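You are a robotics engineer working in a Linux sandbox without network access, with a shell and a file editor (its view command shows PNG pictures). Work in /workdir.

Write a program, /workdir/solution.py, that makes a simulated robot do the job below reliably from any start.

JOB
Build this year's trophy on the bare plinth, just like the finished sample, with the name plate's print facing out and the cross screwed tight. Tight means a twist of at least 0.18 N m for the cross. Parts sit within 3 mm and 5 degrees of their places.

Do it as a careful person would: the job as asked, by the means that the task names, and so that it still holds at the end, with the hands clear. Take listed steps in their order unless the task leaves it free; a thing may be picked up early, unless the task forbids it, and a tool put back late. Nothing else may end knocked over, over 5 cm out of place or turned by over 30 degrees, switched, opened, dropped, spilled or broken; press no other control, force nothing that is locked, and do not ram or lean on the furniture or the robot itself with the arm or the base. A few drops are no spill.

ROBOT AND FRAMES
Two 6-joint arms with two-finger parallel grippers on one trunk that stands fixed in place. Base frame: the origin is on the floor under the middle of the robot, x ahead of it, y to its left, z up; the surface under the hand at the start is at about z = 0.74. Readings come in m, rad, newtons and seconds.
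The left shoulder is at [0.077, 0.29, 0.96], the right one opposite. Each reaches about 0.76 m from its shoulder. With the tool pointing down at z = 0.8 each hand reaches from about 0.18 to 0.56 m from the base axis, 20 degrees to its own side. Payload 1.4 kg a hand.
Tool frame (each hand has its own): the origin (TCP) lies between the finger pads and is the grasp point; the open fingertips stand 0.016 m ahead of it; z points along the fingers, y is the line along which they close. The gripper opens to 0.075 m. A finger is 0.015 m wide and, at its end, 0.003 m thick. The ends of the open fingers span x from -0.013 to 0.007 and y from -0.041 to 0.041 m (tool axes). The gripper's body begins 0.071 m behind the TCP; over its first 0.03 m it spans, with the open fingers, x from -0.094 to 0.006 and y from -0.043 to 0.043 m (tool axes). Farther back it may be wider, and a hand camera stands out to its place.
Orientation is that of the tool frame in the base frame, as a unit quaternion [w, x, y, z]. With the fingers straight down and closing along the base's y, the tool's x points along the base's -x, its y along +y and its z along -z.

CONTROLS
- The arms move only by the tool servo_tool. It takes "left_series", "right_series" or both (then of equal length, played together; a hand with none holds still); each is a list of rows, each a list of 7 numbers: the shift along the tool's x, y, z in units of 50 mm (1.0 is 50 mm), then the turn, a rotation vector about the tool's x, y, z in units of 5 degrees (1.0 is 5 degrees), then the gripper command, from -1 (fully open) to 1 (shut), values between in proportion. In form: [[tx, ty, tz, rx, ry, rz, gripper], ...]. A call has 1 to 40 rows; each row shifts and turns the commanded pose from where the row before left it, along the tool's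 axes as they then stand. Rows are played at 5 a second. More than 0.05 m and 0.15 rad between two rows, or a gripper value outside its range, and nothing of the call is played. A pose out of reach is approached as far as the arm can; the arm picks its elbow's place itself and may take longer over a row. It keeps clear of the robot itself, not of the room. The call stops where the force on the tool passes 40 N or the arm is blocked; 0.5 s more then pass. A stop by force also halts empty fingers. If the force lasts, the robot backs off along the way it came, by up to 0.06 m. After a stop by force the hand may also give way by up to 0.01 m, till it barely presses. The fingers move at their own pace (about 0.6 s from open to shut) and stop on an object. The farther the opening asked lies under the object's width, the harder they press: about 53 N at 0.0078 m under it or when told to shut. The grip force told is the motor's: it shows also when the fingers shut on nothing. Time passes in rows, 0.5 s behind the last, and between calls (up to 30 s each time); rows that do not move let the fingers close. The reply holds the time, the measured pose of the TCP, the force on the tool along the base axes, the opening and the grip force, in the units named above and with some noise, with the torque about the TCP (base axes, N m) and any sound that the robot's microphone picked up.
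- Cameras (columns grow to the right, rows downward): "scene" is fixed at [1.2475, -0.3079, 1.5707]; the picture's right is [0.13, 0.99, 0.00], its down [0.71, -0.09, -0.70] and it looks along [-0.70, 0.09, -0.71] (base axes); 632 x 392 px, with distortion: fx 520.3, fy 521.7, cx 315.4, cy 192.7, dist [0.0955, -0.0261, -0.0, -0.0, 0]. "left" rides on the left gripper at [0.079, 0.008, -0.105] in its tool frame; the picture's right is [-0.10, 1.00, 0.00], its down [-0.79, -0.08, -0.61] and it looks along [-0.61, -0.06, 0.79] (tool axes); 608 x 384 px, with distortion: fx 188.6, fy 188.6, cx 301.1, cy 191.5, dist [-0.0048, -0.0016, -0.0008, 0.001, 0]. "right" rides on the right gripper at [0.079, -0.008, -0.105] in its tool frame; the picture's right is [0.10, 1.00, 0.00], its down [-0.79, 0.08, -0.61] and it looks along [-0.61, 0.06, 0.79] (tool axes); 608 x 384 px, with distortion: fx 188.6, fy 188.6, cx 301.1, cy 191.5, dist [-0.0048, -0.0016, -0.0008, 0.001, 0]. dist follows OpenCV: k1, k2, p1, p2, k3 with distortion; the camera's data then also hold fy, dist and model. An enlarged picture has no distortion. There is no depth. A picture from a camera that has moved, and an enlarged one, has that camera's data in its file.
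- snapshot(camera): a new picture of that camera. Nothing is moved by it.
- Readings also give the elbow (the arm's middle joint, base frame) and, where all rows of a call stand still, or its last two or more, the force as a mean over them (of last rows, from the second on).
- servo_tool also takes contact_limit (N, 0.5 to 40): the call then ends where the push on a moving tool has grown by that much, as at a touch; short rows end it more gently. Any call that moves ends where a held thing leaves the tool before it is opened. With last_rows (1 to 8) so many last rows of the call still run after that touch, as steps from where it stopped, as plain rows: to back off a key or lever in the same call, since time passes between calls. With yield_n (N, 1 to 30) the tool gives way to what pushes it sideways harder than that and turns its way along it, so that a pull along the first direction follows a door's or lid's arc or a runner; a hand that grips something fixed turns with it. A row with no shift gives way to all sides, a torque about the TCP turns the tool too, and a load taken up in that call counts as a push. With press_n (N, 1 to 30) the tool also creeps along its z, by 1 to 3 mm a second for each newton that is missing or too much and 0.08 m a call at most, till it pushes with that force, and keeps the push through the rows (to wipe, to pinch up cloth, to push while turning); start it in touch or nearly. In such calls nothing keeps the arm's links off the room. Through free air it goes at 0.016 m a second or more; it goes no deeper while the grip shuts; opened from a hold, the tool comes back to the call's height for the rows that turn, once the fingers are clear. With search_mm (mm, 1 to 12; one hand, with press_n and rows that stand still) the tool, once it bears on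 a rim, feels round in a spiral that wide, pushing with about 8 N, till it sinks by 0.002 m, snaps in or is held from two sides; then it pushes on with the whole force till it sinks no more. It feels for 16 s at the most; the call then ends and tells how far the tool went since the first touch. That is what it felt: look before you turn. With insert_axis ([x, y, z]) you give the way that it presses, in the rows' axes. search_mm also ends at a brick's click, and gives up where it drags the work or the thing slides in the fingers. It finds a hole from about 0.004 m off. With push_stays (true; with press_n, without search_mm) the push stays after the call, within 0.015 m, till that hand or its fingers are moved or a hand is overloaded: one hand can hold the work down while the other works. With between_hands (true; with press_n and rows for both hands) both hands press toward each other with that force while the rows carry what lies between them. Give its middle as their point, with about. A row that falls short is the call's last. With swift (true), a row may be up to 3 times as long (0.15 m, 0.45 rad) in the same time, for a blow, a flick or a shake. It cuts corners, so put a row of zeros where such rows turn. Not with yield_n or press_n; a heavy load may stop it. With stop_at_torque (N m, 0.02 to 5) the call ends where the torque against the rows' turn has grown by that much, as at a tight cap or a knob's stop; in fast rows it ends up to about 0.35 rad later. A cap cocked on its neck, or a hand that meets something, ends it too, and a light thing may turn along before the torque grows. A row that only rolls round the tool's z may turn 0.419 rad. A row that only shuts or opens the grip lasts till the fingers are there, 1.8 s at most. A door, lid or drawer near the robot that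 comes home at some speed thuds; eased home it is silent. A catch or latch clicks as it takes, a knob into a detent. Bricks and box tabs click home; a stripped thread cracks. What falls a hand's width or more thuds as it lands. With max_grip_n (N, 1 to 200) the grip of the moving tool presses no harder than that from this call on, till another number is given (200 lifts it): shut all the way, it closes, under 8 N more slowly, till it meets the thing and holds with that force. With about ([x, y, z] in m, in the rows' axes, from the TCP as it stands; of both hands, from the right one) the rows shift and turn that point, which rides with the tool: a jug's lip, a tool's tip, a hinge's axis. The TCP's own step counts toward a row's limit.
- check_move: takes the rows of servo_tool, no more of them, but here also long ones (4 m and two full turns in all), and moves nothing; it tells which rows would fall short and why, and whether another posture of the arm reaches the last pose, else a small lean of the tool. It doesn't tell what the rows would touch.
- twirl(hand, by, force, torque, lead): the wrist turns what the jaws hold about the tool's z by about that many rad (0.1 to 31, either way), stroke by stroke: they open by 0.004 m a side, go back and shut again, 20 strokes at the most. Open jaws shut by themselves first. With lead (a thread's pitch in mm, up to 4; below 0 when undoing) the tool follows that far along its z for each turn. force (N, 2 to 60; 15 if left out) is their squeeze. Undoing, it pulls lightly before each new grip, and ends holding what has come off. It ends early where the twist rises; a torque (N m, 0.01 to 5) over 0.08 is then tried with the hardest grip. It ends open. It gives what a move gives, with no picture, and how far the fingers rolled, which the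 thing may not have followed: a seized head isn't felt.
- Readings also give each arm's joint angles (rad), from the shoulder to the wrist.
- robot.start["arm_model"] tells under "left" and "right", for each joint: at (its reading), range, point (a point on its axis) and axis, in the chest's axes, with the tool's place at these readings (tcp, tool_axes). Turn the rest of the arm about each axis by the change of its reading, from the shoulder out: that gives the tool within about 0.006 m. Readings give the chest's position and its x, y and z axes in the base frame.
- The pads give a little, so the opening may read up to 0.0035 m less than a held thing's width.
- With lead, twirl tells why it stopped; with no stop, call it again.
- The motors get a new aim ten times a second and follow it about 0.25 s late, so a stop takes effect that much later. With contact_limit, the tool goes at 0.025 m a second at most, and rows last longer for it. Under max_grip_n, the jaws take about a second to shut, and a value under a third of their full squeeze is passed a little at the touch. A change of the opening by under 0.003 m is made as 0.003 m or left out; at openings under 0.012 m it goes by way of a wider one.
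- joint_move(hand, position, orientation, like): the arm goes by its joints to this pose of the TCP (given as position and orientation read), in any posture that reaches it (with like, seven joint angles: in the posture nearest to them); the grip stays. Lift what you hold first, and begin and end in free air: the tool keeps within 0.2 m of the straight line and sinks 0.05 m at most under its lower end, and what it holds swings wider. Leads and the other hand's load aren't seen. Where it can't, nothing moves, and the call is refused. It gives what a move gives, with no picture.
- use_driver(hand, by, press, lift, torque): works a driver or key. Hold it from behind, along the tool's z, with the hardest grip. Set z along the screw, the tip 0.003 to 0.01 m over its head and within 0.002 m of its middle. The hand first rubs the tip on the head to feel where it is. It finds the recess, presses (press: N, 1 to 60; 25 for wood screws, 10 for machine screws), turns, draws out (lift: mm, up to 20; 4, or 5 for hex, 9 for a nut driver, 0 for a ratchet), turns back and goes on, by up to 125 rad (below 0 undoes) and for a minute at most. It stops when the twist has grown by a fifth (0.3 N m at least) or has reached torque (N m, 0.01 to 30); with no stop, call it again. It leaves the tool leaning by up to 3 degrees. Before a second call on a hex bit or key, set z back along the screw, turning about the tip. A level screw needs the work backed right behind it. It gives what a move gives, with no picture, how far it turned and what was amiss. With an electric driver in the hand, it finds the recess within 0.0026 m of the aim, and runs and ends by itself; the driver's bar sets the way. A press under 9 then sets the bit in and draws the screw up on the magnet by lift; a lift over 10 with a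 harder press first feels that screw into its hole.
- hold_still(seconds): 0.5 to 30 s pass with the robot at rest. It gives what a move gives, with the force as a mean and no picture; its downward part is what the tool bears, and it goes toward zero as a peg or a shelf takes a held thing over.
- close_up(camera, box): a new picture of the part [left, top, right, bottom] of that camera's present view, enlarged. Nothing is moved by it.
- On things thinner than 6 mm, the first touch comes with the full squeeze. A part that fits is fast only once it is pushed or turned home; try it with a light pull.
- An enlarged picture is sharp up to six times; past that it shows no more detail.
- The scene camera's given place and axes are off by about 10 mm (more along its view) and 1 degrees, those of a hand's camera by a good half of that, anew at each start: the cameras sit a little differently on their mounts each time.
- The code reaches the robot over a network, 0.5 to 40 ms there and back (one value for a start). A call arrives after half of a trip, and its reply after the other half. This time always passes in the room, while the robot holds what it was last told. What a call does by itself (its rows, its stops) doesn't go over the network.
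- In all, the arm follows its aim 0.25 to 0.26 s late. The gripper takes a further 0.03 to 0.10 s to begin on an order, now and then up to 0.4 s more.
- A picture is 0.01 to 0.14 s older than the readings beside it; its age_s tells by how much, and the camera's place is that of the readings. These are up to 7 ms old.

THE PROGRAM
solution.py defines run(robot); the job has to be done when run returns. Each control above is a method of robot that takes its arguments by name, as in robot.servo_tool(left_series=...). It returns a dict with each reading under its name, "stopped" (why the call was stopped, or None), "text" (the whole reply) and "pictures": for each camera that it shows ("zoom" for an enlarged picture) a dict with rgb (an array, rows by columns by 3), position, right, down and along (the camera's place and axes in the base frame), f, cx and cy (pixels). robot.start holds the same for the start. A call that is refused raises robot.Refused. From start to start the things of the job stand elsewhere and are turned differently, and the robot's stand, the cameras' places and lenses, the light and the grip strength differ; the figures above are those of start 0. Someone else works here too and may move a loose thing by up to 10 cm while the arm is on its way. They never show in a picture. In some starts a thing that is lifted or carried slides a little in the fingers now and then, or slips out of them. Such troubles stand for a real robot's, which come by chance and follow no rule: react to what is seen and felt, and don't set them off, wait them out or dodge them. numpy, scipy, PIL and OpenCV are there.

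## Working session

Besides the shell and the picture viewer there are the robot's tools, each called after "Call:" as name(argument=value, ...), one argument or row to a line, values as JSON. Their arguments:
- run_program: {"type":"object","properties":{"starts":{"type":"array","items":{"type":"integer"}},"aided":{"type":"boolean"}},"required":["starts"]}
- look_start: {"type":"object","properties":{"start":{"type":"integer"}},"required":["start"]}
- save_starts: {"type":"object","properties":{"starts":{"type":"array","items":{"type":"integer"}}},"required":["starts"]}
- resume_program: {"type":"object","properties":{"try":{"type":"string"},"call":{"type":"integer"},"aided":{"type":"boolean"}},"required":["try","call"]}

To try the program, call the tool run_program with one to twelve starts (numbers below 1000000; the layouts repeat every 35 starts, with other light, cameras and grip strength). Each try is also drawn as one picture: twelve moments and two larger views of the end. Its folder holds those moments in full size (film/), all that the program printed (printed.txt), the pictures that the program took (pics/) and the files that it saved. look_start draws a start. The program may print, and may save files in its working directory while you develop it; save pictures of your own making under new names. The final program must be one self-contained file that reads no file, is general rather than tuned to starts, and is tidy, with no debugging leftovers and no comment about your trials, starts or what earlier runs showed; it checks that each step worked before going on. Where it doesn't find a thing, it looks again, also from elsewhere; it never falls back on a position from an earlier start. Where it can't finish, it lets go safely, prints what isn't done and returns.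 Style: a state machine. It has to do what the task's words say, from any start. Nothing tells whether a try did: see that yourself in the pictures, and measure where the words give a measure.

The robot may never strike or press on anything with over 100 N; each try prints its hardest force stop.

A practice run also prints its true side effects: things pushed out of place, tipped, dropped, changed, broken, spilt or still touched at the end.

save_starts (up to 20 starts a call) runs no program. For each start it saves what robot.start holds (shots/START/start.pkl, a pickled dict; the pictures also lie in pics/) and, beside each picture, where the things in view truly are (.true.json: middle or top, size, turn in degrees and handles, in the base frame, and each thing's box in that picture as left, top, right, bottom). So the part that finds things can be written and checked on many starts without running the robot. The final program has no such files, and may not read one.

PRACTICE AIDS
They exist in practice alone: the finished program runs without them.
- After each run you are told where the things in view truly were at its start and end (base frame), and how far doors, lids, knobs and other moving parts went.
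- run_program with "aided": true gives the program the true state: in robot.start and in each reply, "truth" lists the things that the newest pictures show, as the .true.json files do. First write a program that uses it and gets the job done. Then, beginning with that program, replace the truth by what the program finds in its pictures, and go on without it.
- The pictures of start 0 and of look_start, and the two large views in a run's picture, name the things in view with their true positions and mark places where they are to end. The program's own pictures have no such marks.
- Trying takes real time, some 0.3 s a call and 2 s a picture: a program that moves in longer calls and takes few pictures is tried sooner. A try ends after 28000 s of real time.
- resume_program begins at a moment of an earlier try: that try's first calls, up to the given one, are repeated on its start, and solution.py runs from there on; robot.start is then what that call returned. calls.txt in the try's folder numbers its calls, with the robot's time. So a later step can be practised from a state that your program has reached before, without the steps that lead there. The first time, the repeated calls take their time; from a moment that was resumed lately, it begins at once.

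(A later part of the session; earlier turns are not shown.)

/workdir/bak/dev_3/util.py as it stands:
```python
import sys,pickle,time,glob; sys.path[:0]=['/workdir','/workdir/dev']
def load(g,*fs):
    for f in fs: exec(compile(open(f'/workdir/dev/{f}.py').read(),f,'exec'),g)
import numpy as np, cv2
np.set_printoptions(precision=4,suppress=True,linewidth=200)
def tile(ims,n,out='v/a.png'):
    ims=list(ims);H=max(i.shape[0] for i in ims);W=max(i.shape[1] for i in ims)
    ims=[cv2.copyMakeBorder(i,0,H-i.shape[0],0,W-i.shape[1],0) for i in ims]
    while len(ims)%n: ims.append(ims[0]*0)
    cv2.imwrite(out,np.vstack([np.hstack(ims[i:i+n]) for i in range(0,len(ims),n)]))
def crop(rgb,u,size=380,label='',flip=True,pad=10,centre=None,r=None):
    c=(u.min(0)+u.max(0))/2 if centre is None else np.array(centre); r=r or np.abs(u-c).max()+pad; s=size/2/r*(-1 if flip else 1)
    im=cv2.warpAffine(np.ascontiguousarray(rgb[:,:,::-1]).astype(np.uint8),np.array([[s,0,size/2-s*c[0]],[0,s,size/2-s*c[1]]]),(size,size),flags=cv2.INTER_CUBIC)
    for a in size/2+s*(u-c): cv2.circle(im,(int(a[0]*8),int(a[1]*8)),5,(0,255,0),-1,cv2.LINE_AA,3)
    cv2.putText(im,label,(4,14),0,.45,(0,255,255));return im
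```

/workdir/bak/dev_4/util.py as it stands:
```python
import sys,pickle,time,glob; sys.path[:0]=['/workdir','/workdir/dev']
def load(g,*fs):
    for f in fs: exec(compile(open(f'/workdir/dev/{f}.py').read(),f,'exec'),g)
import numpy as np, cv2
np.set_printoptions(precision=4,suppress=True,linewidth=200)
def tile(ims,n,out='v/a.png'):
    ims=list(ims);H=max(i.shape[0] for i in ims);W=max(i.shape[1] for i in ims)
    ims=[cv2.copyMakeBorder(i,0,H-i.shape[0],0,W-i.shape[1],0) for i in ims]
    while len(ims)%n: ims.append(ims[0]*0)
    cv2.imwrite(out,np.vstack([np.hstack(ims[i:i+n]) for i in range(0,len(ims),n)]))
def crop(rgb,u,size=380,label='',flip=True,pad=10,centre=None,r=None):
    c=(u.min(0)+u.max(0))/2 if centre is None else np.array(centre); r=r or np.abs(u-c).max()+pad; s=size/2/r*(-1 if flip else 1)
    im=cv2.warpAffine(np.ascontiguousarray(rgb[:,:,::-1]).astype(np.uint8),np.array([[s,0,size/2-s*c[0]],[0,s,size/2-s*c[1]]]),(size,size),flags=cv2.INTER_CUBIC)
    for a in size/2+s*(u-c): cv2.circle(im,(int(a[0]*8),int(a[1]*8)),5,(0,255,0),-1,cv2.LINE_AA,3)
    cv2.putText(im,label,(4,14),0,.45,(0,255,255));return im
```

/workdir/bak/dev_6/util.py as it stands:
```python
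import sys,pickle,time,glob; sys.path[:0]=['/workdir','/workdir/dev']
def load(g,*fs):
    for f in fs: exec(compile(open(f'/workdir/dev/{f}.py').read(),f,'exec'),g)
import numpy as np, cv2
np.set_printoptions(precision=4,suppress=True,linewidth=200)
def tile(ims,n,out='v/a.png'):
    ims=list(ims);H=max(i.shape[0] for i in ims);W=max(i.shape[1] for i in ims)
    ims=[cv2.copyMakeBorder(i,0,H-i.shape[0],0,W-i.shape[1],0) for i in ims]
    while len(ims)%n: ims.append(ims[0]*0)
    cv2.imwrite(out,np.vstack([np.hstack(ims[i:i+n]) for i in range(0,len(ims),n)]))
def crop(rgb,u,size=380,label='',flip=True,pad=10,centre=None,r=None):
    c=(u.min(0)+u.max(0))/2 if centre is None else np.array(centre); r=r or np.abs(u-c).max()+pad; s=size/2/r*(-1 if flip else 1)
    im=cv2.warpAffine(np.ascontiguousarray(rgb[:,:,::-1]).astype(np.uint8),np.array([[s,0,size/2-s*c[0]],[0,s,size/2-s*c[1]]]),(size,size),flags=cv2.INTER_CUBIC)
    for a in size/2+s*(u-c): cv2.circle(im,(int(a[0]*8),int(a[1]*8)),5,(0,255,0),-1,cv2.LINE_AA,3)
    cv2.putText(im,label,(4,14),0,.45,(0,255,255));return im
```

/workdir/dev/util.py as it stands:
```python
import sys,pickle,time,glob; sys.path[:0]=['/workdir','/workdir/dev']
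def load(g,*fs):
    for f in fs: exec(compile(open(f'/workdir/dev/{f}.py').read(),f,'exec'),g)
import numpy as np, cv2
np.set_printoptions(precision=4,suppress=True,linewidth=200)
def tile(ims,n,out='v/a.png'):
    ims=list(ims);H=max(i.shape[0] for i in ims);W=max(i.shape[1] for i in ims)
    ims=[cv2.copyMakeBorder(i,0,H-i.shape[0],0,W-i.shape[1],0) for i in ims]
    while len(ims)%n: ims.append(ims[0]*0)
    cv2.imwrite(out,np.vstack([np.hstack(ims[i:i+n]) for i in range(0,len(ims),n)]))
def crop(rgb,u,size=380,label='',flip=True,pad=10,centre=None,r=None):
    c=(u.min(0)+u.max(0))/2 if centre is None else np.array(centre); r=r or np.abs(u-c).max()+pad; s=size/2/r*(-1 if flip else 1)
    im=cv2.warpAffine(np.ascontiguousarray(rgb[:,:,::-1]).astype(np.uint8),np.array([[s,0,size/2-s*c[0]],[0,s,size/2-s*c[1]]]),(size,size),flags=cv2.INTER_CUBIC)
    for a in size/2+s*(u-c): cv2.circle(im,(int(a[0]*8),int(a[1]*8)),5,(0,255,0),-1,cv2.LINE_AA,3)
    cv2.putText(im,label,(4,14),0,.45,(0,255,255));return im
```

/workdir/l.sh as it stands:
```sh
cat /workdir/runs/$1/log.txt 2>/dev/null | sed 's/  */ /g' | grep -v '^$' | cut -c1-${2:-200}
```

Call:
run_program(
  starts=[29,30,32,34,35,36,38,39,47,53,49,52],
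  aided=true,
)

```text
start 29: the program ran to its end; ended at 268 s after 223 calls; force stops 0; side effects: cup plate is still touched; picture: runs/046_start29/film.png
truly, at the start (base frame, m): round foot middle [0.407, -0.209, 0.747], turned 3.0 degrees; large ring middle [0.419, 0.069, 0.745], turned -141.0 degrees; cone middle [0.637, 0.189, 0.753], turned 31.0 degrees; medium ring middle [0.358, -0.097, 0.745], turned -48.0 degrees; stem middle [0.544, -0.267, 0.757], turned 7.0 degrees; small ring middle [0.322, 0.092, 0.745], turned -179.0 degrees; collar middle [0.479, 0.185, 0.747], turned 60.0 degrees; neck middle [0.553, -0.448, 0.747], turned -174.0 degrees; crown middle [0.643, -0.04, 0.756], turned -4.0 degrees; name plate middle [0.7, -0.354, 0.76], turned -70.0 degrees; cross middle [0.509, -0.166, 0.748], turned 118.0 degrees; bare plinth middle [0.52, -0.06, 0.84], turned -90.0 degrees
truly, at the end (base frame, m): round foot middle [0.407, -0.209, 0.747], turned 3.0 degrees; large ring middle [0.419, 0.069, 0.745], turned -141.0 degrees; cone middle [0.637, 0.189, 0.753], turned 31.0 degrees; medium ring middle [0.358, -0.097, 0.745], turned -48.0 degrees; stem middle [0.544, -0.267, 0.757], turned 7.0 degrees; small ring middle [0.322, 0.092, 0.745], turned -179.0 degrees; collar middle [0.479, 0.185, 0.747], turned 60.0 degrees; neck middle [0.553, -0.448, 0.747], turned -174.0 degrees; crown middle [0.643, -0.04, 0.756], turned -4.0 degrees; name plate middle [0.4, -0.443, 0.936], turned -110.0 degrees; cross middle [0.509, -0.166, 0.748], turned 118.0 degrees; plate holder middle [0.7, -0.354, 0.746], turned -70.0 degrees; bare plinth middle [0.52, -0.06, 0.84], turned -90.0 degrees
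Trouble in ROUTE: the name plate is not seen in the hand
Trouble in ROUTE: the name plate is not seen in the hand
Trouble in SET_DOWN: there is no free place to put the name plate
Trouble in SET_DOWN: there is no free place to put the name plate
Trouble in SET_DOWN: there is no free place to put the name plate
Trouble in SET_DOWN: there is no free place to put the name plate
Trouble in SET_DOWN: there is no free place to put the name plate
picks 3 calls 223 []
real time 327

start 30: the program ran to its end; ended at 262 s after 214 calls; force stops 0; side effects: none; picture: runs/046_start30/film.png
truly, at the start (base frame, m): round foot middle [0.254, -0.247, 0.747], turned -75.0 degrees; large ring middle [0.485, -0.118, 0.745], turned 46.0 degrees; cone middle [0.27, -0.002, 0.753], turned 150.0 degrees; medium ring middle [0.367, -0.187, 0.745], turned 166.0 degrees; stem middle [0.563, -0.103, 0.757], turned 115.0 degrees; small ring middle [0.517, 0.294, 0.745], turned -173.0 degrees; collar middle [0.386, 0.371, 0.747], turned -58.0 degrees; neck middle [0.546, -0.021, 0.747], turned 45.0 degrees; crown middle [0.256, 0.188, 0.756], turned -104.0 degrees; name plate middle [0.601, -0.235, 0.76], turned -91.0 degrees; cross middle [0.303, -0.072, 0.748], turned 173.0 degrees; bare plinth middle [0.42, 0.04, 0.84], turned -90.0 degrees; finished trophy middle [0.594, 0.132, 0.857], turned -77.0 degrees; plate holder middle [0.601, -0.235, 0.746], turned -91.0 degrees; sample sign middle [0.652, 0.33, 0.76], turned -90.0 degrees
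truly, at the end (base frame, m): round foot middle [0.254, -0.247, 0.747], turned -75.0 degrees; large ring middle [0.485, -0.118, 0.745], turned 46.0 degrees; cone middle [0.27, -0.002, 0.753], turned 150.0 degrees; medium ring middle [0.367, -0.187, 0.745], turned 166.0 degrees; stem middle [0.563, -0.103, 0.757], turned 115.0 degrees; small ring middle [0.517, 0.294, 0.745], turned -173.0 degrees; collar middle [0.386, 0.371, 0.747], turned -58.0 degrees; neck middle [0.546, -0.021, 0.747], turned 45.0 degrees; crown middle [0.256, 0.188, 0.756], turned -104.0 degrees; name plate middle [0.562, -0.237, 0.748], turned -74.0 degrees; cross middle [0.303, -0.072, 0.748], turned 173.0 degrees; plate holder middle [0.601, -0.235, 0.746], turned -91.0 degrees; bare plinth middle [0.42, 0.04, 0.84], turned -90.0 degrees
Trouble in ROUTE: the name plate is not seen in the hand
Trouble in PICK: no hand can get at the name plate
Trouble in PICK: no hand can get at the name plate
Trouble in PICK: no hand can get at the name plate
Trouble in PICK: no hand can get at the name plate
Trouble in PICK: no hand can get at the name plate
Trouble in PICK: no hand can get at the name plate
picks 7 calls 214 []
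real time 307

start 32: the program ran to its end; ended at 277 s after 232 calls; force stops 0; side effects: none; picture: runs/046_start32/film.png
truly, at the start (base frame, m): round foot middle [0.402, -0.218, 0.747], turned 129.0 degrees; large ring middle [0.37, -0.121, 0.745], turned -139.0 degrees; cone middle [0.39, 0.239, 0.753], turned -124.0 degrees; medium ring middle [0.491, -0.198, 0.745], turned -143.0 degrees; stem middle [0.297, -0.361, 0.757], turned 76.0 degrees; small ring middle [0.462, 0.162, 0.745], turned -133.0 degrees; collar middle [0.518, 0.115, 0.747], turned -25.0 degrees; neck middle [0.611, -0.068, 0.747], turned -112.0 degrees; crown middle [0.521, 0.197, 0.756], turned 33.0 degrees; name plate middle [0.58, -0.336, 0.76], turned -85.0 degrees; cross middle [0.331, -0.026, 0.748], turned -130.0 degrees; bare plinth middle [0.47, -0.01, 0.84], turned -90.0 degrees; plate holder middle [0.58, -0.336, 0.746], turned -85.0 degrees
truly, at the end (base frame, m): round foot middle [0.402, -0.218, 0.747], turned 129.0 degrees; large ring middle [0.37, -0.121, 0.745], turned -139.0 degrees; cone middle [0.39, 0.239, 0.753], turned -124.0 degrees; medium ring middle [0.491, -0.198, 0.745], turned -143.0 degrees; stem middle [0.297, -0.361, 0.757], turned 76.0 degrees; small ring middle [0.462, 0.162, 0.745], turned -133.0 degrees; collar middle [0.518, 0.115, 0.747], turned -25.0 degrees; neck middle [0.611, -0.068, 0.747], turned -112.0 degrees; crown middle [0.521, 0.197, 0.756], turned 33.0 degrees; name plate middle [0.418, -0.01, 0.778], turned -90.0 degrees; cross middle [0.331, -0.026, 0.748], turned -130.0 degrees; bare plinth middle [0.47, -0.01, 0.84], turned -90.0 degrees; plate holder middle [0.579, -0.336, 0.746], turned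 -85.0 degrees; finished trophy middle [0.795, 0.051, 0.857], turned -71.0 degrees; sample sign middle [0.703, 0.28, 0.76], turned -90.0 degrees
Trouble in ROUTE: the name plate is not seen in the hand
picks 2 calls 232 ['name plate']
real time 311

start 34: the program ran to its end; ended at 220 s after 178 calls; force stops 0; side effects: none; picture: runs/046_start34/film.png
truly, at the start (base frame, m): round foot middle [0.265, -0.218, 0.747], turned 121.0 degrees; large ring middle [0.355, 0.223, 0.745], turned -14.0 degrees; cone middle [0.338, 0.131, 0.753], turned -74.0 degrees; medium ring middle [0.68, -0.347, 0.745], turned -17.0 degrees; stem middle [0.616, -0.199, 0.757], turned 118.0 degrees; small ring middle [0.394, 0.008, 0.745], turned 133.0 degrees; collar middle [0.461, -0.001, 0.747], turned 38.0 degrees; neck middle [0.44, -0.329, 0.747], turned -19.0 degrees; crown middle [0.454, -0.268, 0.756], turned -147.0 degrees; name plate middle [0.413, -0.442, 0.76], turned -80.0 degrees; cross middle [0.297, -0.394, 0.748], turned 161.0 degrees; bare plinth middle [0.42, -0.11, 0.84], turned -90.0 degrees; plate holder middle [0.413, -0.442, 0.746], turned -80.0 degrees; finished trophy middle [0.652, -0.07, 0.857], turned -65.0 degrees
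truly, at the end (base frame, m): round foot middle [0.265, -0.218, 0.747], turned 121.0 degrees; large ring middle [0.355, 0.223, 0.745], turned -14.0 degrees; cone middle [0.338, 0.131, 0.753], turned -74.0 degrees; medium ring middle [0.68, -0.347, 0.745], turned -17.0 degrees; stem middle [0.616, -0.199, 0.757], turned 118.0 degrees; small ring middle [0.394, 0.008, 0.745], turned 133.0 degrees; collar middle [0.461, -0.001, 0.747], turned 38.0 degrees; neck middle [0.44, -0.329, 0.747], turned -19.0 degrees; crown middle [0.454, -0.268, 0.756], turned -147.0 degrees; name plate middle [0.368, -0.11, 0.778], turned -90.0 degrees; cross middle [0.297, -0.394, 0.748], turned 161.0 degrees; bare plinth middle [0.42, -0.11, 0.84], turned -90.0 degrees; finished trophy middle [0.652, -0.07, 0.857], turned -65.0 degrees; plate holder middle [0.414, -0.442, 0.746], turned -81.0 degrees; sample sign middle [0.653, 0.18, 0.76], turned -90.0 degrees
Trouble in ROUTE: the name plate is not seen in the hand
picks 2 calls 178 ['name plate']
real time 263

start 35: the program ran to its end; ended at 573 s after 433 calls; force stops 0; side effects: none; picture: runs/046_start35/film.png
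truly, at the start (base frame, m): round foot middle [0.448, -0.371, 0.747], turned 161.0 degrees; large ring middle [0.664, 0.072, 0.745], turned 93.0 degrees; cone middle [0.407, 0.161, 0.753], turned 31.0 degrees; medium ring middle [0.462, -0.129, 0.745], turned 49.0 degrees; stem middle [0.577, -0.161, 0.757], turned 103.0 degrees; small ring middle [0.506, 0.206, 0.745], turned 122.0 degrees; collar middle [0.516, 0.111, 0.747], turned -33.0 degrees; neck middle [0.677, 0.006, 0.747], turned 152.0 degrees; crown middle [0.401, 0.229, 0.756], turned -101.0 degrees; name plate middle [0.57, -0.271, 0.76], turned -93.0 degrees; cross middle [0.34, 0.019, 0.748], turned 64.0 degrees; bare plinth middle [0.52, -0.01, 0.84], turned -90.0 degrees; plate holder middle [0.57, -0.271, 0.746], turned -93.0 degrees
truly, at the end (base frame, m): round foot middle [0.448, -0.371, 0.747], turned 161.0 degrees; large ring middle [0.664, 0.072, 0.745], turned 93.0 degrees; cone middle [0.407, 0.161, 0.753], turned 31.0 degrees; medium ring middle [0.462, -0.129, 0.745], turned 49.0 degrees; stem middle [0.577, -0.161, 0.757], turned 103.0 degrees; small ring middle [0.506, 0.206, 0.745], turned 122.0 degrees; collar middle [0.516, 0.111, 0.747], turned -33.0 degrees; neck middle [0.677, 0.006, 0.747], turned 152.0 degrees; crown middle [0.401, 0.229, 0.756], turned -101.0 degrees; name plate middle [0.606, -0.27, 0.741], turned -94.0 degrees; cross middle [0.34, 0.019, 0.748], turned 64.0 degrees; bare plinth middle [0.52, -0.01, 0.84], turned -90.0 degrees; plate holder middle [0.57, -0.271, 0.746], turned -93.0 degrees; finished trophy middle [0.805, 0.129, 0.857], turned -75.0 degrees; sample sign middle [0.753, 0.28, 0.76], turned -90.0 degrees
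Trouble in ROUTE: the name plate is not seen in the hand
Trouble in CHOOSE: the name plate was not found
Trouble in VERIFY: the name plate is not in its place
Trouble in CHOOSE: the name plate was not found
Trouble in VERIFY: the name plate is not in its place
Trouble in CHOOSE: the name plate was not found
Trouble in VERIFY: the name plate is not in its place
picks 1 calls 433 []
real time 521

start 36: the program ran to its end; ended at 491 s after 425 calls; force stops 0; side effects: cup plate is still touched; picture: runs/046_start36/film.png
truly, at the start (base frame, m): round foot middle [0.336, -0.229, 0.747], turned 10.0 degrees; large ring middle [0.239, -0.11, 0.745], turned -56.0 degrees; cone middle [0.274, 0.227, 0.753], turned 137.0 degrees; medium ring middle [0.553, -0.033, 0.745], turned 83.0 degrees; stem middle [0.251, 0.116, 0.757], turned 72.0 degrees; small ring middle [0.399, 0.208, 0.745], turned -176.0 degrees; collar middle [0.532, 0.142, 0.747], turned 3.0 degrees; neck middle [0.449, -0.253, 0.747], turned -14.0 degrees; crown middle [0.468, 0.121, 0.756], turned 98.0 degrees; name plate middle [0.534, -0.293, 0.76], turned -98.0 degrees; cross middle [0.262, -0.228, 0.748], turned 128.0 degrees; bare plinth middle [0.37, -0.01, 0.84], turned -90.0 degrees; plate holder middle [0.534, -0.293, 0.746], turned -98.0 degrees; sample sign middle [0.602, 0.28, 0.76], turned -90.0 degrees; finished trophy middle [0.676, 0.053, 0.857], turned -122.0 degrees
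truly, at the end (base frame, m): round foot middle [0.336, -0.229, 0.747], turned 10.0 degrees; large ring middle [0.239, -0.11, 0.745], turned -56.0 degrees; cone middle [0.274, 0.227, 0.753], turned 137.0 degrees; medium ring middle [0.553, -0.033, 0.745], turned 83.0 degrees; stem middle [0.251, 0.116, 0.757], turned 72.0 degrees; small ring middle [0.399, 0.208, 0.745], turned -176.0 degrees; collar middle [0.532, 0.142, 0.747], turned 3.0 degrees; neck middle [0.449, -0.253, 0.747], turned -14.0 degrees; crown middle [0.468, 0.121, 0.756], turned 98.0 degrees; name plate middle [0.415, 0.442, 0.878], turned 108.0 degrees; cross middle [0.262, -0.228, 0.748], turned 128.0 degrees; sample sign middle [0.602, 0.28, 0.76], turned -90.0 degrees; plate holder middle [0.533, -0.293, 0.746], turned -98.0 degrees
Trouble in ROUTE: the name plate is not seen in the hand
Trouble in SET_DOWN: the name plate sits otherwise in the hand than it seemed
Trouble in PICK: the left hand is held back by something
Trouble in SET_DOWN: there is no free place to put the name plate
Trouble in SET_DOWN: there is no free place to put the name plate
Trouble in SET_DOWN: there is no free place to put the name plate
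Trouble in SET_DOWN: there is no free place to put the name plate
picks 9 calls 425 []
real time 517

start 38: the program ran to its end; ended at 272 s after 209 calls; force stops 0; side effects: none; picture: runs/046_start38/film.png
truly, at the start (base frame, m): round foot middle [0.679, -0.369, 0.747], turned -142.0 degrees; large ring middle [0.3, -0.337, 0.745], turned 138.0 degrees; cone middle [0.543, 0.169, 0.753], turned 39.0 degrees; medium ring middle [0.305, -0.269, 0.745], turned -83.0 degrees; stem middle [0.429, -0.418, 0.757], turned -99.0 degrees; small ring middle [0.248, -0.052, 0.745], turned -149.0 degrees; collar middle [0.546, -0.146, 0.747], turned -91.0 degrees; neck middle [0.506, -0.304, 0.747], turned 35.0 degrees; crown middle [0.332, 0.046, 0.756], turned -146.0 degrees; name plate middle [0.486, -0.44, 0.76], turned -93.0 degrees; cross middle [0.433, -0.246, 0.748], turned -143.0 degrees; bare plinth middle [0.42, -0.11, 0.84], turned -90.0 degrees; plate holder middle [0.486, -0.44, 0.746], turned -93.0 degrees; finished trophy middle [0.668, -0.036, 0.857], turned -93.0 degrees
truly, at the end (base frame, m): round foot middle [0.679, -0.369, 0.747], turned -142.0 degrees; large ring middle [0.3, -0.337, 0.745], turned 138.0 degrees; cone middle [0.543, 0.169, 0.753], turned 39.0 degrees; medium ring middle [0.305, -0.269, 0.745], turned -83.0 degrees; stem middle [0.429, -0.418, 0.757], turned -99.0 degrees; small ring middle [0.248, -0.052, 0.745], turned -149.0 degrees; collar middle [0.546, -0.146, 0.747], turned -91.0 degrees; neck middle [0.506, -0.304, 0.747], turned 35.0 degrees; crown middle [0.332, 0.046, 0.756], turned -146.0 degrees; name plate middle [0.368, -0.109, 0.778], turned -90.0 degrees; cross middle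 [0.433, -0.246, 0.748], turned -143.0 degrees; bare plinth middle [0.42, -0.11, 0.84], turned -90.0 degrees; finished trophy middle [0.668, -0.036, 0.857], turned -93.0 degrees; plate holder middle [0.485, -0.44, 0.746], turned -93.0 degrees; sample sign middle [0.653, 0.18, 0.76], turned -90.0 degrees
Trouble in ROUTE: the name plate is not seen in the hand
picks 2 calls 209 ['name plate']
real time 303

start 39: the program ran to its end; ended at 703 s after 520 calls; force stops 0; side effects: none; picture: runs/046_start39/film.png
truly, at the start (base frame, m): round foot middle [0.396, -0.16, 0.747], turned -97.0 degrees; large ring middle [0.274, 0.271, 0.745], turned 164.0 degrees; cone middle [0.3, 0.424, 0.753], turned 37.0 degrees; medium ring middle [0.301, -0.154, 0.745], turned 4.0 degrees; stem middle [0.526, 0.097, 0.757], turned -148.0 degrees; small ring middle [0.397, 0.203, 0.745], turned 39.0 degrees; collar middle [0.541, 0.364, 0.747], turned -100.0 degrees; neck middle [0.52, -0.005, 0.747], turned 110.0 degrees; crown middle [0.242, 0.127, 0.756], turned -50.0 degrees; name plate middle [0.536, -0.242, 0.76], turned -68.0 degrees; cross middle [0.609, 0.044, 0.748], turned 62.0 degrees; bare plinth middle [0.42, 0.09, 0.84], turned -90.0 degrees; finished trophy middle [0.581, 0.211, 0.857], turned -105.0 degrees; plate holder middle [0.536, -0.242, 0.746], turned -68.0 degrees; sample sign middle [0.653, 0.38, 0.76], turned -90.0 degrees
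truly, at the end (base frame, m): round foot middle [0.396, -0.16, 0.747], turned -97.0 degrees; large ring middle [0.274, 0.271, 0.745], turned 164.0 degrees; cone middle [0.3, 0.424, 0.753], turned 37.0 degrees; medium ring middle [0.301, -0.154, 0.745], turned 4.0 degrees; stem middle [0.526, 0.097, 0.757], turned -148.0 degrees; small ring middle [0.397, 0.203, 0.745], turned 39.0 degrees; collar middle [0.541, 0.364, 0.747], turned -100.0 degrees; neck middle [0.52, -0.005, 0.747], turned 110.0 degrees; crown middle [0.242, 0.127, 0.756], turned -50.0 degrees; name plate middle [0.362, -0.067, 0.741], turned 31.0 degrees; cross middle [0.609, 0.044, 0.748], turned 62.0 degrees; bare plinth middle [0.42, 0.09, 0.84], turned -90.0 degrees; plate holder middle [0.536, -0.242, 0.746], turned -68.0 degrees; finished trophy middle [0.581, 0.211, 0.857], turned -105.0 degrees
Trouble in ROUTE: the name plate is not seen in the hand
Trouble in CHOOSE: the name plate was not found
Trouble in VERIFY: the name plate is not in its place
Not done: the name plate is not in its place; the round foot is not in its place; the large ring is not in its place; the cone is not in its place; the medium ring is not in its place; the stem is not in its place; the small ring is not in its place; the collar is not in its place; the neck is not in its place; the crown is not in its place; the cross is not in its place; the cross is not screwed tight
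picks 14 calls 520 []
real time 680

start 47: the program ran to its end; ended at 298 s after 246 calls; force stops 0; side effects: none; picture: runs/046_start47/film.png
truly, at the start (base frame, m): round foot middle [0.328, -0.244, 0.747], turned 104.0 degrees; large ring middle [0.431, -0.047, 0.745], turned 84.0 degrees; cone middle [0.303, 0.209, 0.753], turned -66.0 degrees; medium ring middle [0.366, -0.141, 0.745], turned -37.0 degrees; stem middle [0.56, -0.151, 0.757], turned -152.0 degrees; small ring middle [0.298, 0.135, 0.745], turned -9.0 degrees; collar middle [0.391, 0.263, 0.747], turned 57.0 degrees; neck middle [0.262, -0.153, 0.747], turned -3.0 degrees; crown middle [0.52, 0.343, 0.756], turned -102.0 degrees; name plate middle [0.434, -0.234, 0.76], turned -80.0 degrees; cross middle [0.58, -0.065, 0.748], turned -155.0 degrees; plate holder middle [0.434, -0.234, 0.746], turned -80.0 degrees; bare plinth middle [0.47, 0.09, 0.84], turned -90.0 degrees; finished trophy middle [0.672, 0.215, 0.857], turned -66.0 degrees
truly, at the end (base frame, m): round foot middle [0.328, -0.244, 0.747], turned 104.0 degrees; large ring middle [0.431, -0.047, 0.745], turned 84.0 degrees; cone middle [0.303, 0.209, 0.753], turned -66.0 degrees; medium ring middle [0.366, -0.141, 0.745], turned -37.0 degrees; stem middle [0.56, -0.151, 0.757], turned -152.0 degrees; small ring middle [0.298, 0.135, 0.745], turned -9.0 degrees; collar middle [0.391, 0.263, 0.747], turned 57.0 degrees; neck middle [0.262, -0.153, 0.747], turned -3.0 degrees; crown middle [0.52, 0.343, 0.756], turned -102.0 degrees; name plate middle [0.418, 0.091, 0.778], turned -90.0 degrees; cross middle [0.58, -0.065, 0.748], turned -155.0 degrees; bare plinth middle [0.47, 0.09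, 0.84], turned -90.0 degrees; finished trophy middle [0.672, 0.215, 0.857], turned -66.0 degrees; plate holder middle [0.435, -0.233, 0.746], turned -80.0 degrees; sample sign middle [0.703, 0.38, 0.76], turned -90.0 degrees
Trouble in INSERT_PLATE: the name plate is not seen in the hand
Trouble in VERIFY: the name plate is not in its place
picks 2 calls 246 ['name plate']
real time 349

start 53: the program ran to its end; ended at 519 s after 400 calls; force stops 0; side effects: none; picture: runs/046_start53/film.png
truly, at the start (base frame, m): round foot middle [0.589, -0.28, 0.747], turned -117.0 degrees; large ring middle [0.395, -0.032, 0.745], turned 92.0 degrees; cone middle [0.444, 0.12, 0.753], turned 65.0 degrees; medium ring middle [0.475, -0.22, 0.745], turned -11.0 degrees; stem middle [0.684, -0.254, 0.757], turned 80.0 degrees; small ring middle [0.371, 0.027, 0.745], turned 153.0 degrees; collar middle [0.514, 0.164, 0.747], turned 65.0 degrees; neck middle [0.328, -0.026, 0.747], turned 88.0 degrees; crown middle [0.589, 0.022, 0.756], turned -54.0 degrees; name plate middle [0.544, -0.466, 0.76], turned -58.0 degrees; cross middle [0.367, -0.466, 0.748], turned -13.0 degrees; plate holder middle [0.544, -0.466, 0.746], turned -58.0 degrees
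truly, at the end (base frame, m): round foot middle [0.589, -0.28, 0.747], turned -117.0 degrees; large ring middle [0.395, -0.032, 0.745], turned 92.0 degrees; cone middle [0.444, 0.12, 0.753], turned 65.0 degrees; medium ring middle [0.475, -0.22, 0.745], turned -11.0 degrees; stem middle [0.684, -0.254, 0.757], turned 80.0 degrees; small ring middle [0.371, 0.027, 0.745], turned 153.0 degrees; collar middle [0.514, 0.164, 0.747], turned 65.0 degrees; neck middle [0.328, -0.026, 0.747], turned 88.0 degrees; crown middle [0.589, 0.022, 0.756], turned -54.0 degrees; name plate middle [0.468, -0.109, 0.778], turned -90.0 degrees; bare plinth middle [0.52, -0.11, 0.84], turned -90.0 degrees; finished trophy middle [0.756, -0.044, 0.857], turned -62.0 degrees; plate holder middle [0.544, -0.466, 0.746], turned -58.0 degrees; sample sign middle [0.753, 0.18, 0.76], turned -90.0 degrees
Trouble in ROUTE: the name plate is not seen in the hand
Trouble in CHOOSE: the name plate was not found
Trouble in VERIFY: the name plate is not in its place
Trouble in CHOOSE: the name plate was not found
Trouble in VERIFY: the name plate is not in its place
picks 2 calls 400 ['name plate']
real time 502

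start 49: the program ran to its end; ended at 560 s after 467 calls; force stops 0; side effects: cup plate is still touched; picture: runs/046_start49/film.png
truly, at the start (base frame, m): round foot middle [0.539, -0.298, 0.747], turned -144.0 degrees; large ring middle [0.533, -0.069, 0.745], turned -11.0 degrees; cone middle [0.343, 0.098, 0.753], turned -165.0 degrees; medium ring middle [0.302, -0.408, 0.745], turned 32.0 degrees; stem middle [0.215, -0.251, 0.757], turned -154.0 degrees; small ring middle [0.278, 0.061, 0.745], turned -13.0 degrees; collar middle [0.267, 0.133, 0.747], turned 165.0 degrees; neck middle [0.439, -0.191, 0.747], turned -67.0 degrees; crown middle [0.224, -0.047, 0.756], turned 29.0 degrees; name plate middle [0.348, -0.26, 0.76], turned -118.0 degrees; cross middle [0.441, -0.427, 0.748], turned 2.0 degrees; plate holder middle [0.348, -0.26, 0.746], turned -118.0 degrees; bare plinth middle [0.37, -0.06, 0.84], turned -90.0 degrees; sample sign middle [0.603, 0.23, 0.76], turned -90.0 degrees; finished trophy middle [0.671, 0.028, 0.857], turned -74.0 degrees
truly, at the end (base frame, m): round foot middle [0.539, -0.298, 0.747], turned -144.0 degrees; large ring middle [0.533, -0.069, 0.745], turned -11.0 degrees; cone middle [0.343, 0.098, 0.753], turned -165.0 degrees; medium ring middle [0.302, -0.408, 0.745], turned 32.0 degrees; stem middle [0.215, -0.251, 0.757], turned -154.0 degrees; small ring middle [0.278, 0.061, 0.745], turned -13.0 degrees; collar middle [0.267, 0.133, 0.747], turned 165.0 degrees; neck middle [0.439, -0.191, 0.747], turned -67.0 degrees; crown middle [0.224, -0.047, 0.756], turned 29.0 degrees; name plate middle [0.428, 0.073, 0.904], turned 70.0 degrees; cross middle [0.441, -0.427, 0.748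], turned 2.0 degrees; bare plinth middle [0.37, -0.06, 0.84], turned -90.0 degrees; sample sign middle [0.603, 0.23, 0.76], turned -90.0 degrees; finished trophy middle [0.671, 0.028, 0.857], turned -74.0 degrees; plate holder middle [0.348, -0.26, 0.746], turned -118.0 degrees
Trouble in ROUTE: the name plate is not seen in the hand
   ! 176 stopped in row 8 (right hand): the held thing left the tool; the commanded pose is now the measured one []
Trouble in PICK: the right arm was stopped (stopped in row 8 (right hand): the held thing left the tool; the commanded pose is now the measured one)
Trouble in SET_DOWN: there is no free place to put the name plate
Trouble in SET_DOWN: there is no free place to put the name plate
Trouble in SET_DOWN: there is no free place to put the name plate
Trouble in SET_DOWN: there is no free place to put the name plate
Trouble in SET_DOWN: there is no free place to put the name plate
picks 12 calls 467 []
real time 587

start 52: the program ran to its end; ended at 636 s after 493 calls; force stops 0; side effects: none; picture: runs/046_start52/film.png
truly, at the start (base frame, m): round foot middle [0.493, -0.231, 0.747], turned -114.0 degrees; large ring middle [0.347, 0.299, 0.745], turned -11.0 degrees; cone middle [0.562, 0.157, 0.753], turned 50.0 degrees; medium ring middle [0.384, -0.144, 0.745], turned -103.0 degrees; stem middle [0.212, -0.336, 0.757], turned -47.0 degrees; small ring middle [0.215, 0.004, 0.745], turned 41.0 degrees; collar middle [0.314, 0.127, 0.747], turned 117.0 degrees; neck middle [0.501, -0.002, 0.747], turned 57.0 degrees; crown middle [0.195, 0.127, 0.756], turned -143.0 degrees; name plate middle [0.35, -0.293, 0.76], turned -90.0 degrees; cross middle [0.294, -0.207, 0.748], turned -43.0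 degrees; bare plinth middle [0.37, -0.01, 0.84], turned -90.0 degrees; plate holder middle [0.35, -0.293, 0.746], turned -90.0 degrees; sample sign middle [0.603, 0.28, 0.76], turned -90.0 degrees
truly, at the end (base frame, m): round foot middle [0.493, -0.231, 0.747], turned -114.0 degrees; large ring middle [0.347, 0.299, 0.745], turned -11.0 degrees; cone middle [0.562, 0.157, 0.753], turned 50.0 degrees; medium ring middle [0.384, -0.144, 0.745], turned -103.0 degrees; stem middle [0.212, -0.336, 0.757], turned -47.0 degrees; small ring middle [0.215, 0.004, 0.745], turned 41.0 degrees; collar middle [0.314, 0.127, 0.747], turned 117.0 degrees; neck middle [0.501, -0.002, 0.747], turned 57.0 degrees; crown middle [0.195, 0.127, 0.756], turned -143.0 degrees; name plate middle [0.426, -0.437, 0.741], turned 70.0 degrees; cross middle [0.294, -0.208, 0.748], turned -40.0 degrees; plate holder middle [0.352, -0.293, 0.746], turned -90.0 degrees; sample sign middle [0.603, 0.28, 0.76], turned -90.0 degrees; bare plinth middle [0.37, -0.01, 0.84], turned -90.0 degrees
Trouble in INSERT_PLATE: the name plate is not seen in the hand
Trouble in VERIFY: the name plate is not in its place
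Trouble in CHOOSE: the name plate was not found
Trouble in VERIFY: the name plate is not in its place
Trouble in CHOOSE: the name plate was not found
Trouble in VERIFY: the name plate is not in its place
Trouble in CHOOSE: the name plate was not found
picks 3 calls 493 []
real time 607
```

```bash
cd /workdir; f(){ echo "--- $1"; sh l.sh 046_start$1 170 | awk '/closed/{c++} c>=1' | grep -v "survey\|settle\|plinth\|watch" | head -${2:-40}; }; f 29 42; f 30 22; f 35 16
```

```text
--- 29
112[39] closed 69.40 70.00
115[40] measure name plate 0.96 0.66 [-1.2 -0.2 -1.1 23.8 0.2 75.7]
115[40] print 6459.89 -1.00 0.28 0.00 0.8847239
119[40] == ROUTE name plate
120[41] measure name plate 0.34 0.02 [ 1.1 0.5 -0.8 5.5 21.9 -0.3]
121[42] measure name plate 0.34 0.02 [ 1.4 0.1 -0.8 5.5 73.3 -0.1]
122[43] measure name plate 0.37 0.02 [ -1.4 -10.1 -1.2 -11.2 -39.1 17.4]
123[44] measure name plate 0.33 0.02 [ -2.5 -1.7 -0.2 16. 48.4 -24.6]
124[45] measure name plate 0.32 0.02 [ -1.1 -2.6 -1.3 -14.1 -5.3 -32.6]
125[46] measure name plate 0.34 0.02 [-0.7 0.6 0.3 51.5 42.5 10.7]
125[46] TROUBLE the name plate is not seen in the hand
125[46] == RECOVER name plate
 truth [([0.669, -0.364, 0.748], -70.0, 112)]
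131[46] == CHOOSE name plate
139[48] fallen name plate 1.92 1.00 0.20 [1.9, 1.71, 1.92, 1.61, 1.75, 1.59, 1.75, 1.9, 1.7, 1.9, 1.86, 1.6] [ 0.67 -0.36 0.74] [-0.94 -0.02 0.34]
139[48] print 2248.17 -1.00 0.00 0.00 1.0
139[48] == PICK name plate
139[48] pick name plate right 51.00 19.71 44.32 0.07 up [ 0.94 -0.02 -0.34] at [ 0.7 -0.35 0.76] pad [ 2.9 -0.06 28.94]
144[50] measure name plate 0.97 0.96 [ -3.9 1.5 -1.7 11.8 11.6 -26.4]
144[50] print 1758.79 1.00 0.00 0.00 1.0
147[51] measure name plate 0.96 0.95 [ 0.7 -0.2 1.7 -5.4 -36.3 5.1]
147[51] print 1768.20 1.00 0.00 0.00 1.0
151[51] closed 69.20 70.09
153[51] == ROUTE name plate
154[52] measure name plate 0.98 0.96 [-0.6 0.1 -0.6 3.5 2.9 -3.8]
154[52] print 2194.23 1.00 0.00 0.00 1.0
154[52] == SET_DOWN name plate
154[52] relay [ 0.44 -0.45 0.74] 29.90 -20.08
157[53] measure name plate 1.00 0.90 [-0. -0.1 0.1 -0.2 1.2 -0.6]
157[53] print 2202.85 1.00 0.00 0.00 1.0
 truth [([0.395, -0.442, 0.741], -111.0, 90)]
167[55] fallen name plate 1.78 0.95 0.26 [1.77, 1.78, 1.54, 1.41, 1.29, 1.78, 1.78, 1.74, 1.32, 1.39, 1.39, 0.77] [ 0.4 -0.43 0.75] [-1. -0.01 -0.08]
167[55] print 1789.80 -1.00 0.00 0.00 1.0
167[55] == CHOOSE name plate
167[55] == PICK name plate
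167[55] pick name plate right 48.00 -20.72 41.20 0.07 up [ 1. -0. 0.] at [ 0.43 -0.44 0.74] pad [ 4.94 -0. 24. ]
172[57] measure name plate 0.98 0.81 [ -2.7 2.2 -1.9 23.5 -22.2 -3.4]
172[57] print 1182.76 1.00 0.00 0.00 1.0
175[58] measure name plate 0.96 0.35 [-0.3 -0. -2.2 -5.7 -0.9 -1.8]
187[58] closed 69.00 70.03
189[58] == ROUTE name plate
190[59] measure name plate 1.00 0.39 [-0.1 -0.1 -2.9 -1.4 0.1 -1.2]
--- 30
116[43] closed 69.00 70.17
119[44] measure name plate 0.99 0.93 [ 0.7 -0.1 0.7 3.5 -59.8 3.3]
119[44] print 5629.14 -1.00 0.29 0.00 0.99890924
123[44] == ROUTE name plate
124[45] measure name plate 0.28 0.00 [-0.2 -0.2 -0.3 -8.6 -1.2 2.2]
125[46] measure name plate 0.28 0.00 [ -0.9 0.3 -0. -8.2 -10. 4.4]
126[47] measure name plate 0.27 0.00 [-0.1 -0. -0.6 -9.6 -1.6 0.5]
127[48] measure name plate 0.30 0.00 [-0.5 -0.6 0.8 -8.9 -9.1 2.2]
128[49] measure name plate 0.26 0.00 [ 0.8 -0.9 -0.6 -10.3 2.7 -0.7]
129[50] measure name plate 0.00 0.00 [ 0.3 0. -0.1 10.7 -10.1 -9.5]
129[50] TROUBLE the name plate is not seen in the hand
129[50] == RECOVER name plate
 truth [([0.562, -0.237, 0.748], -74.0, 104)]
137[50] == CHOOSE name plate
145[52] fallen name plate 1.90 0.99 0.30 [1.9, 1.75, 1.9, 1.9, 1.9, 1.89, 1.73, 1.74, 1.73, 1.74, 1.89, 1.74] [ 0.58 -0.24 0.75] [-0.99 0.06 -0.16]
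145[52] print 2358.22 -1.00 0.00 0.00 1.0
145[52] == PICK name plate
145[52] TROUBLE no hand can get at the name plate
145[52] == RECOVER name plate
 truth [([0.562, -0.237, 0.748], -74.0, 104)]
150[52] == CHOOSE name plate
158[54] fallen name plate 1.91 1.00 0.28 [1.9, 1.76, 1.9, 1.76, 1.7, 1.9, 1.9, 1.45, 1.91, 1.35, 1.9, 1.7] [ 0.58 -0.24 0.75] [-0.98 0.09 -0.16]
--- 35
119[43] closed 69.10 70.07
122[44] measure name plate 0.99 0.87 [ 0.6 -0. 1.1 2.7 -74.2 -2.1]
122[44] print 5569.70 -1.00 0.31 0.00 0.9934887
126[44] == ROUTE name plate
127[45] measure name plate 0.00 0.00 [-0. 0. 0. 0. 0. 0.]
128[46] measure name plate 0.06 0.00 [-0.7 0.4 0.7 30.6 8.3 -4.6]
129[47] measure name plate 0.26 0.00 [ -2. -0.7 1.5 -14.1 2. 0.8]
130[48] measure name plate 0.00 0.00 [-0. 0. 0. 0. 0. 0.]
131[49] measure name plate 0.25 0.00 [ -1.1 -0.4 0.7 -13.9 -6.8 -2.4]
132[50] measure name plate 0.00 0.00 [-0. 0. 0. 0. 0. 0.]
132[50] TROUBLE the name plate is not seen in the hand
132[50] == RECOVER name plate
 truth [([0.606, -0.27, 0.741], -94.0, 90)]
140[50] == CHOOSE name plate
159[55] identify [('round foot', 0.25)]
159[55] clutter [0.78 0.25 0.83 0.06 0.04 1.53 0. ]
```

```bash
cd /workdir && cat sh.py; sh l.sh 046_start29 170 | sed -n '/^154.52. relay/,/^167.55. == CHOOSE/p'; S=.6 N=3 python3 sh.py runs/046_start29 53 54 55 57 58 59
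```

```text
import sys;sys.path[:0]=['/workdir/dev']
from util import *
load(globals(),'a_geo','b_shapes','c_view')
# sh.py run idx... : overlay of stored fits
r=sorted(glob.glob('runs/%s*'%sys.argv[1]))[-1] if '/' not in sys.argv[1] else sys.argv[1]
S=pickle.load(open(r+'/shots.pkl','rb'));ims=[]
import os;sc=float(os.environ.get('S',.8))
idx=[j for a in sys.argv[2:] for j in (range(int(a.split(':')[0]),int(a.split(':')[1])+1) if ':' in a else [int(a)])]
for i in idx:
    s=S[i];rgb=cv2.imdecode(s['jpg'],1);v=View(dict(s['pic'],rgb=rgb));im=np.ascontiguousarray(rgb[:,:,::-1])
    for k,(pcs,G) in enumerate(s['fits']):
        for u in v.project(apply(G,outline(v,pcs,G,spacing=6)[0])): cv2.circle(im,(int(u[0]*8),int(u[1]*8)),7,[(0,255,0),(255,255,0),(255,0,255)][k%3],-1,cv2.LINE_AA,3)
    im=cv2.resize(im[::-1,::-1],None,fx=sc,fy=sc,interpolation=cv2.INTER_AREA);cv2.putText(im,'%d %s %s'%(i,s['side'],(s['notes'] or [''])[0][:30]),(4,14),0,.45,(0,255,255));ims.append(im)
tile(ims,int(os.environ.get('N',4)))
154[52] relay [ 0.44 -0.45 0.74] 29.90 -20.08
157[53] measure name plate 1.00 0.90 [-0. -0.1 0.1 -0.2 1.2 -0.6]
157[53] print 2202.85 1.00 0.00 0.00 1.0
159[53] settle 0
 truth [([0.395, -0.442, 0.741], -111.0, 90)]
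167[55] fallen name plate 1.78 0.95 0.26 [1.77, 1.78, 1.54, 1.41, 1.29, 1.78, 1.78, 1.74, 1.32, 1.39, 1.39, 0.77] [ 0.4 -0.43 0.75] [-1. -0.01 -0.08]
167[55] print 1789.80 -1.00 0.00 0.00 1.0
167[55] == CHOOSE name plate
```

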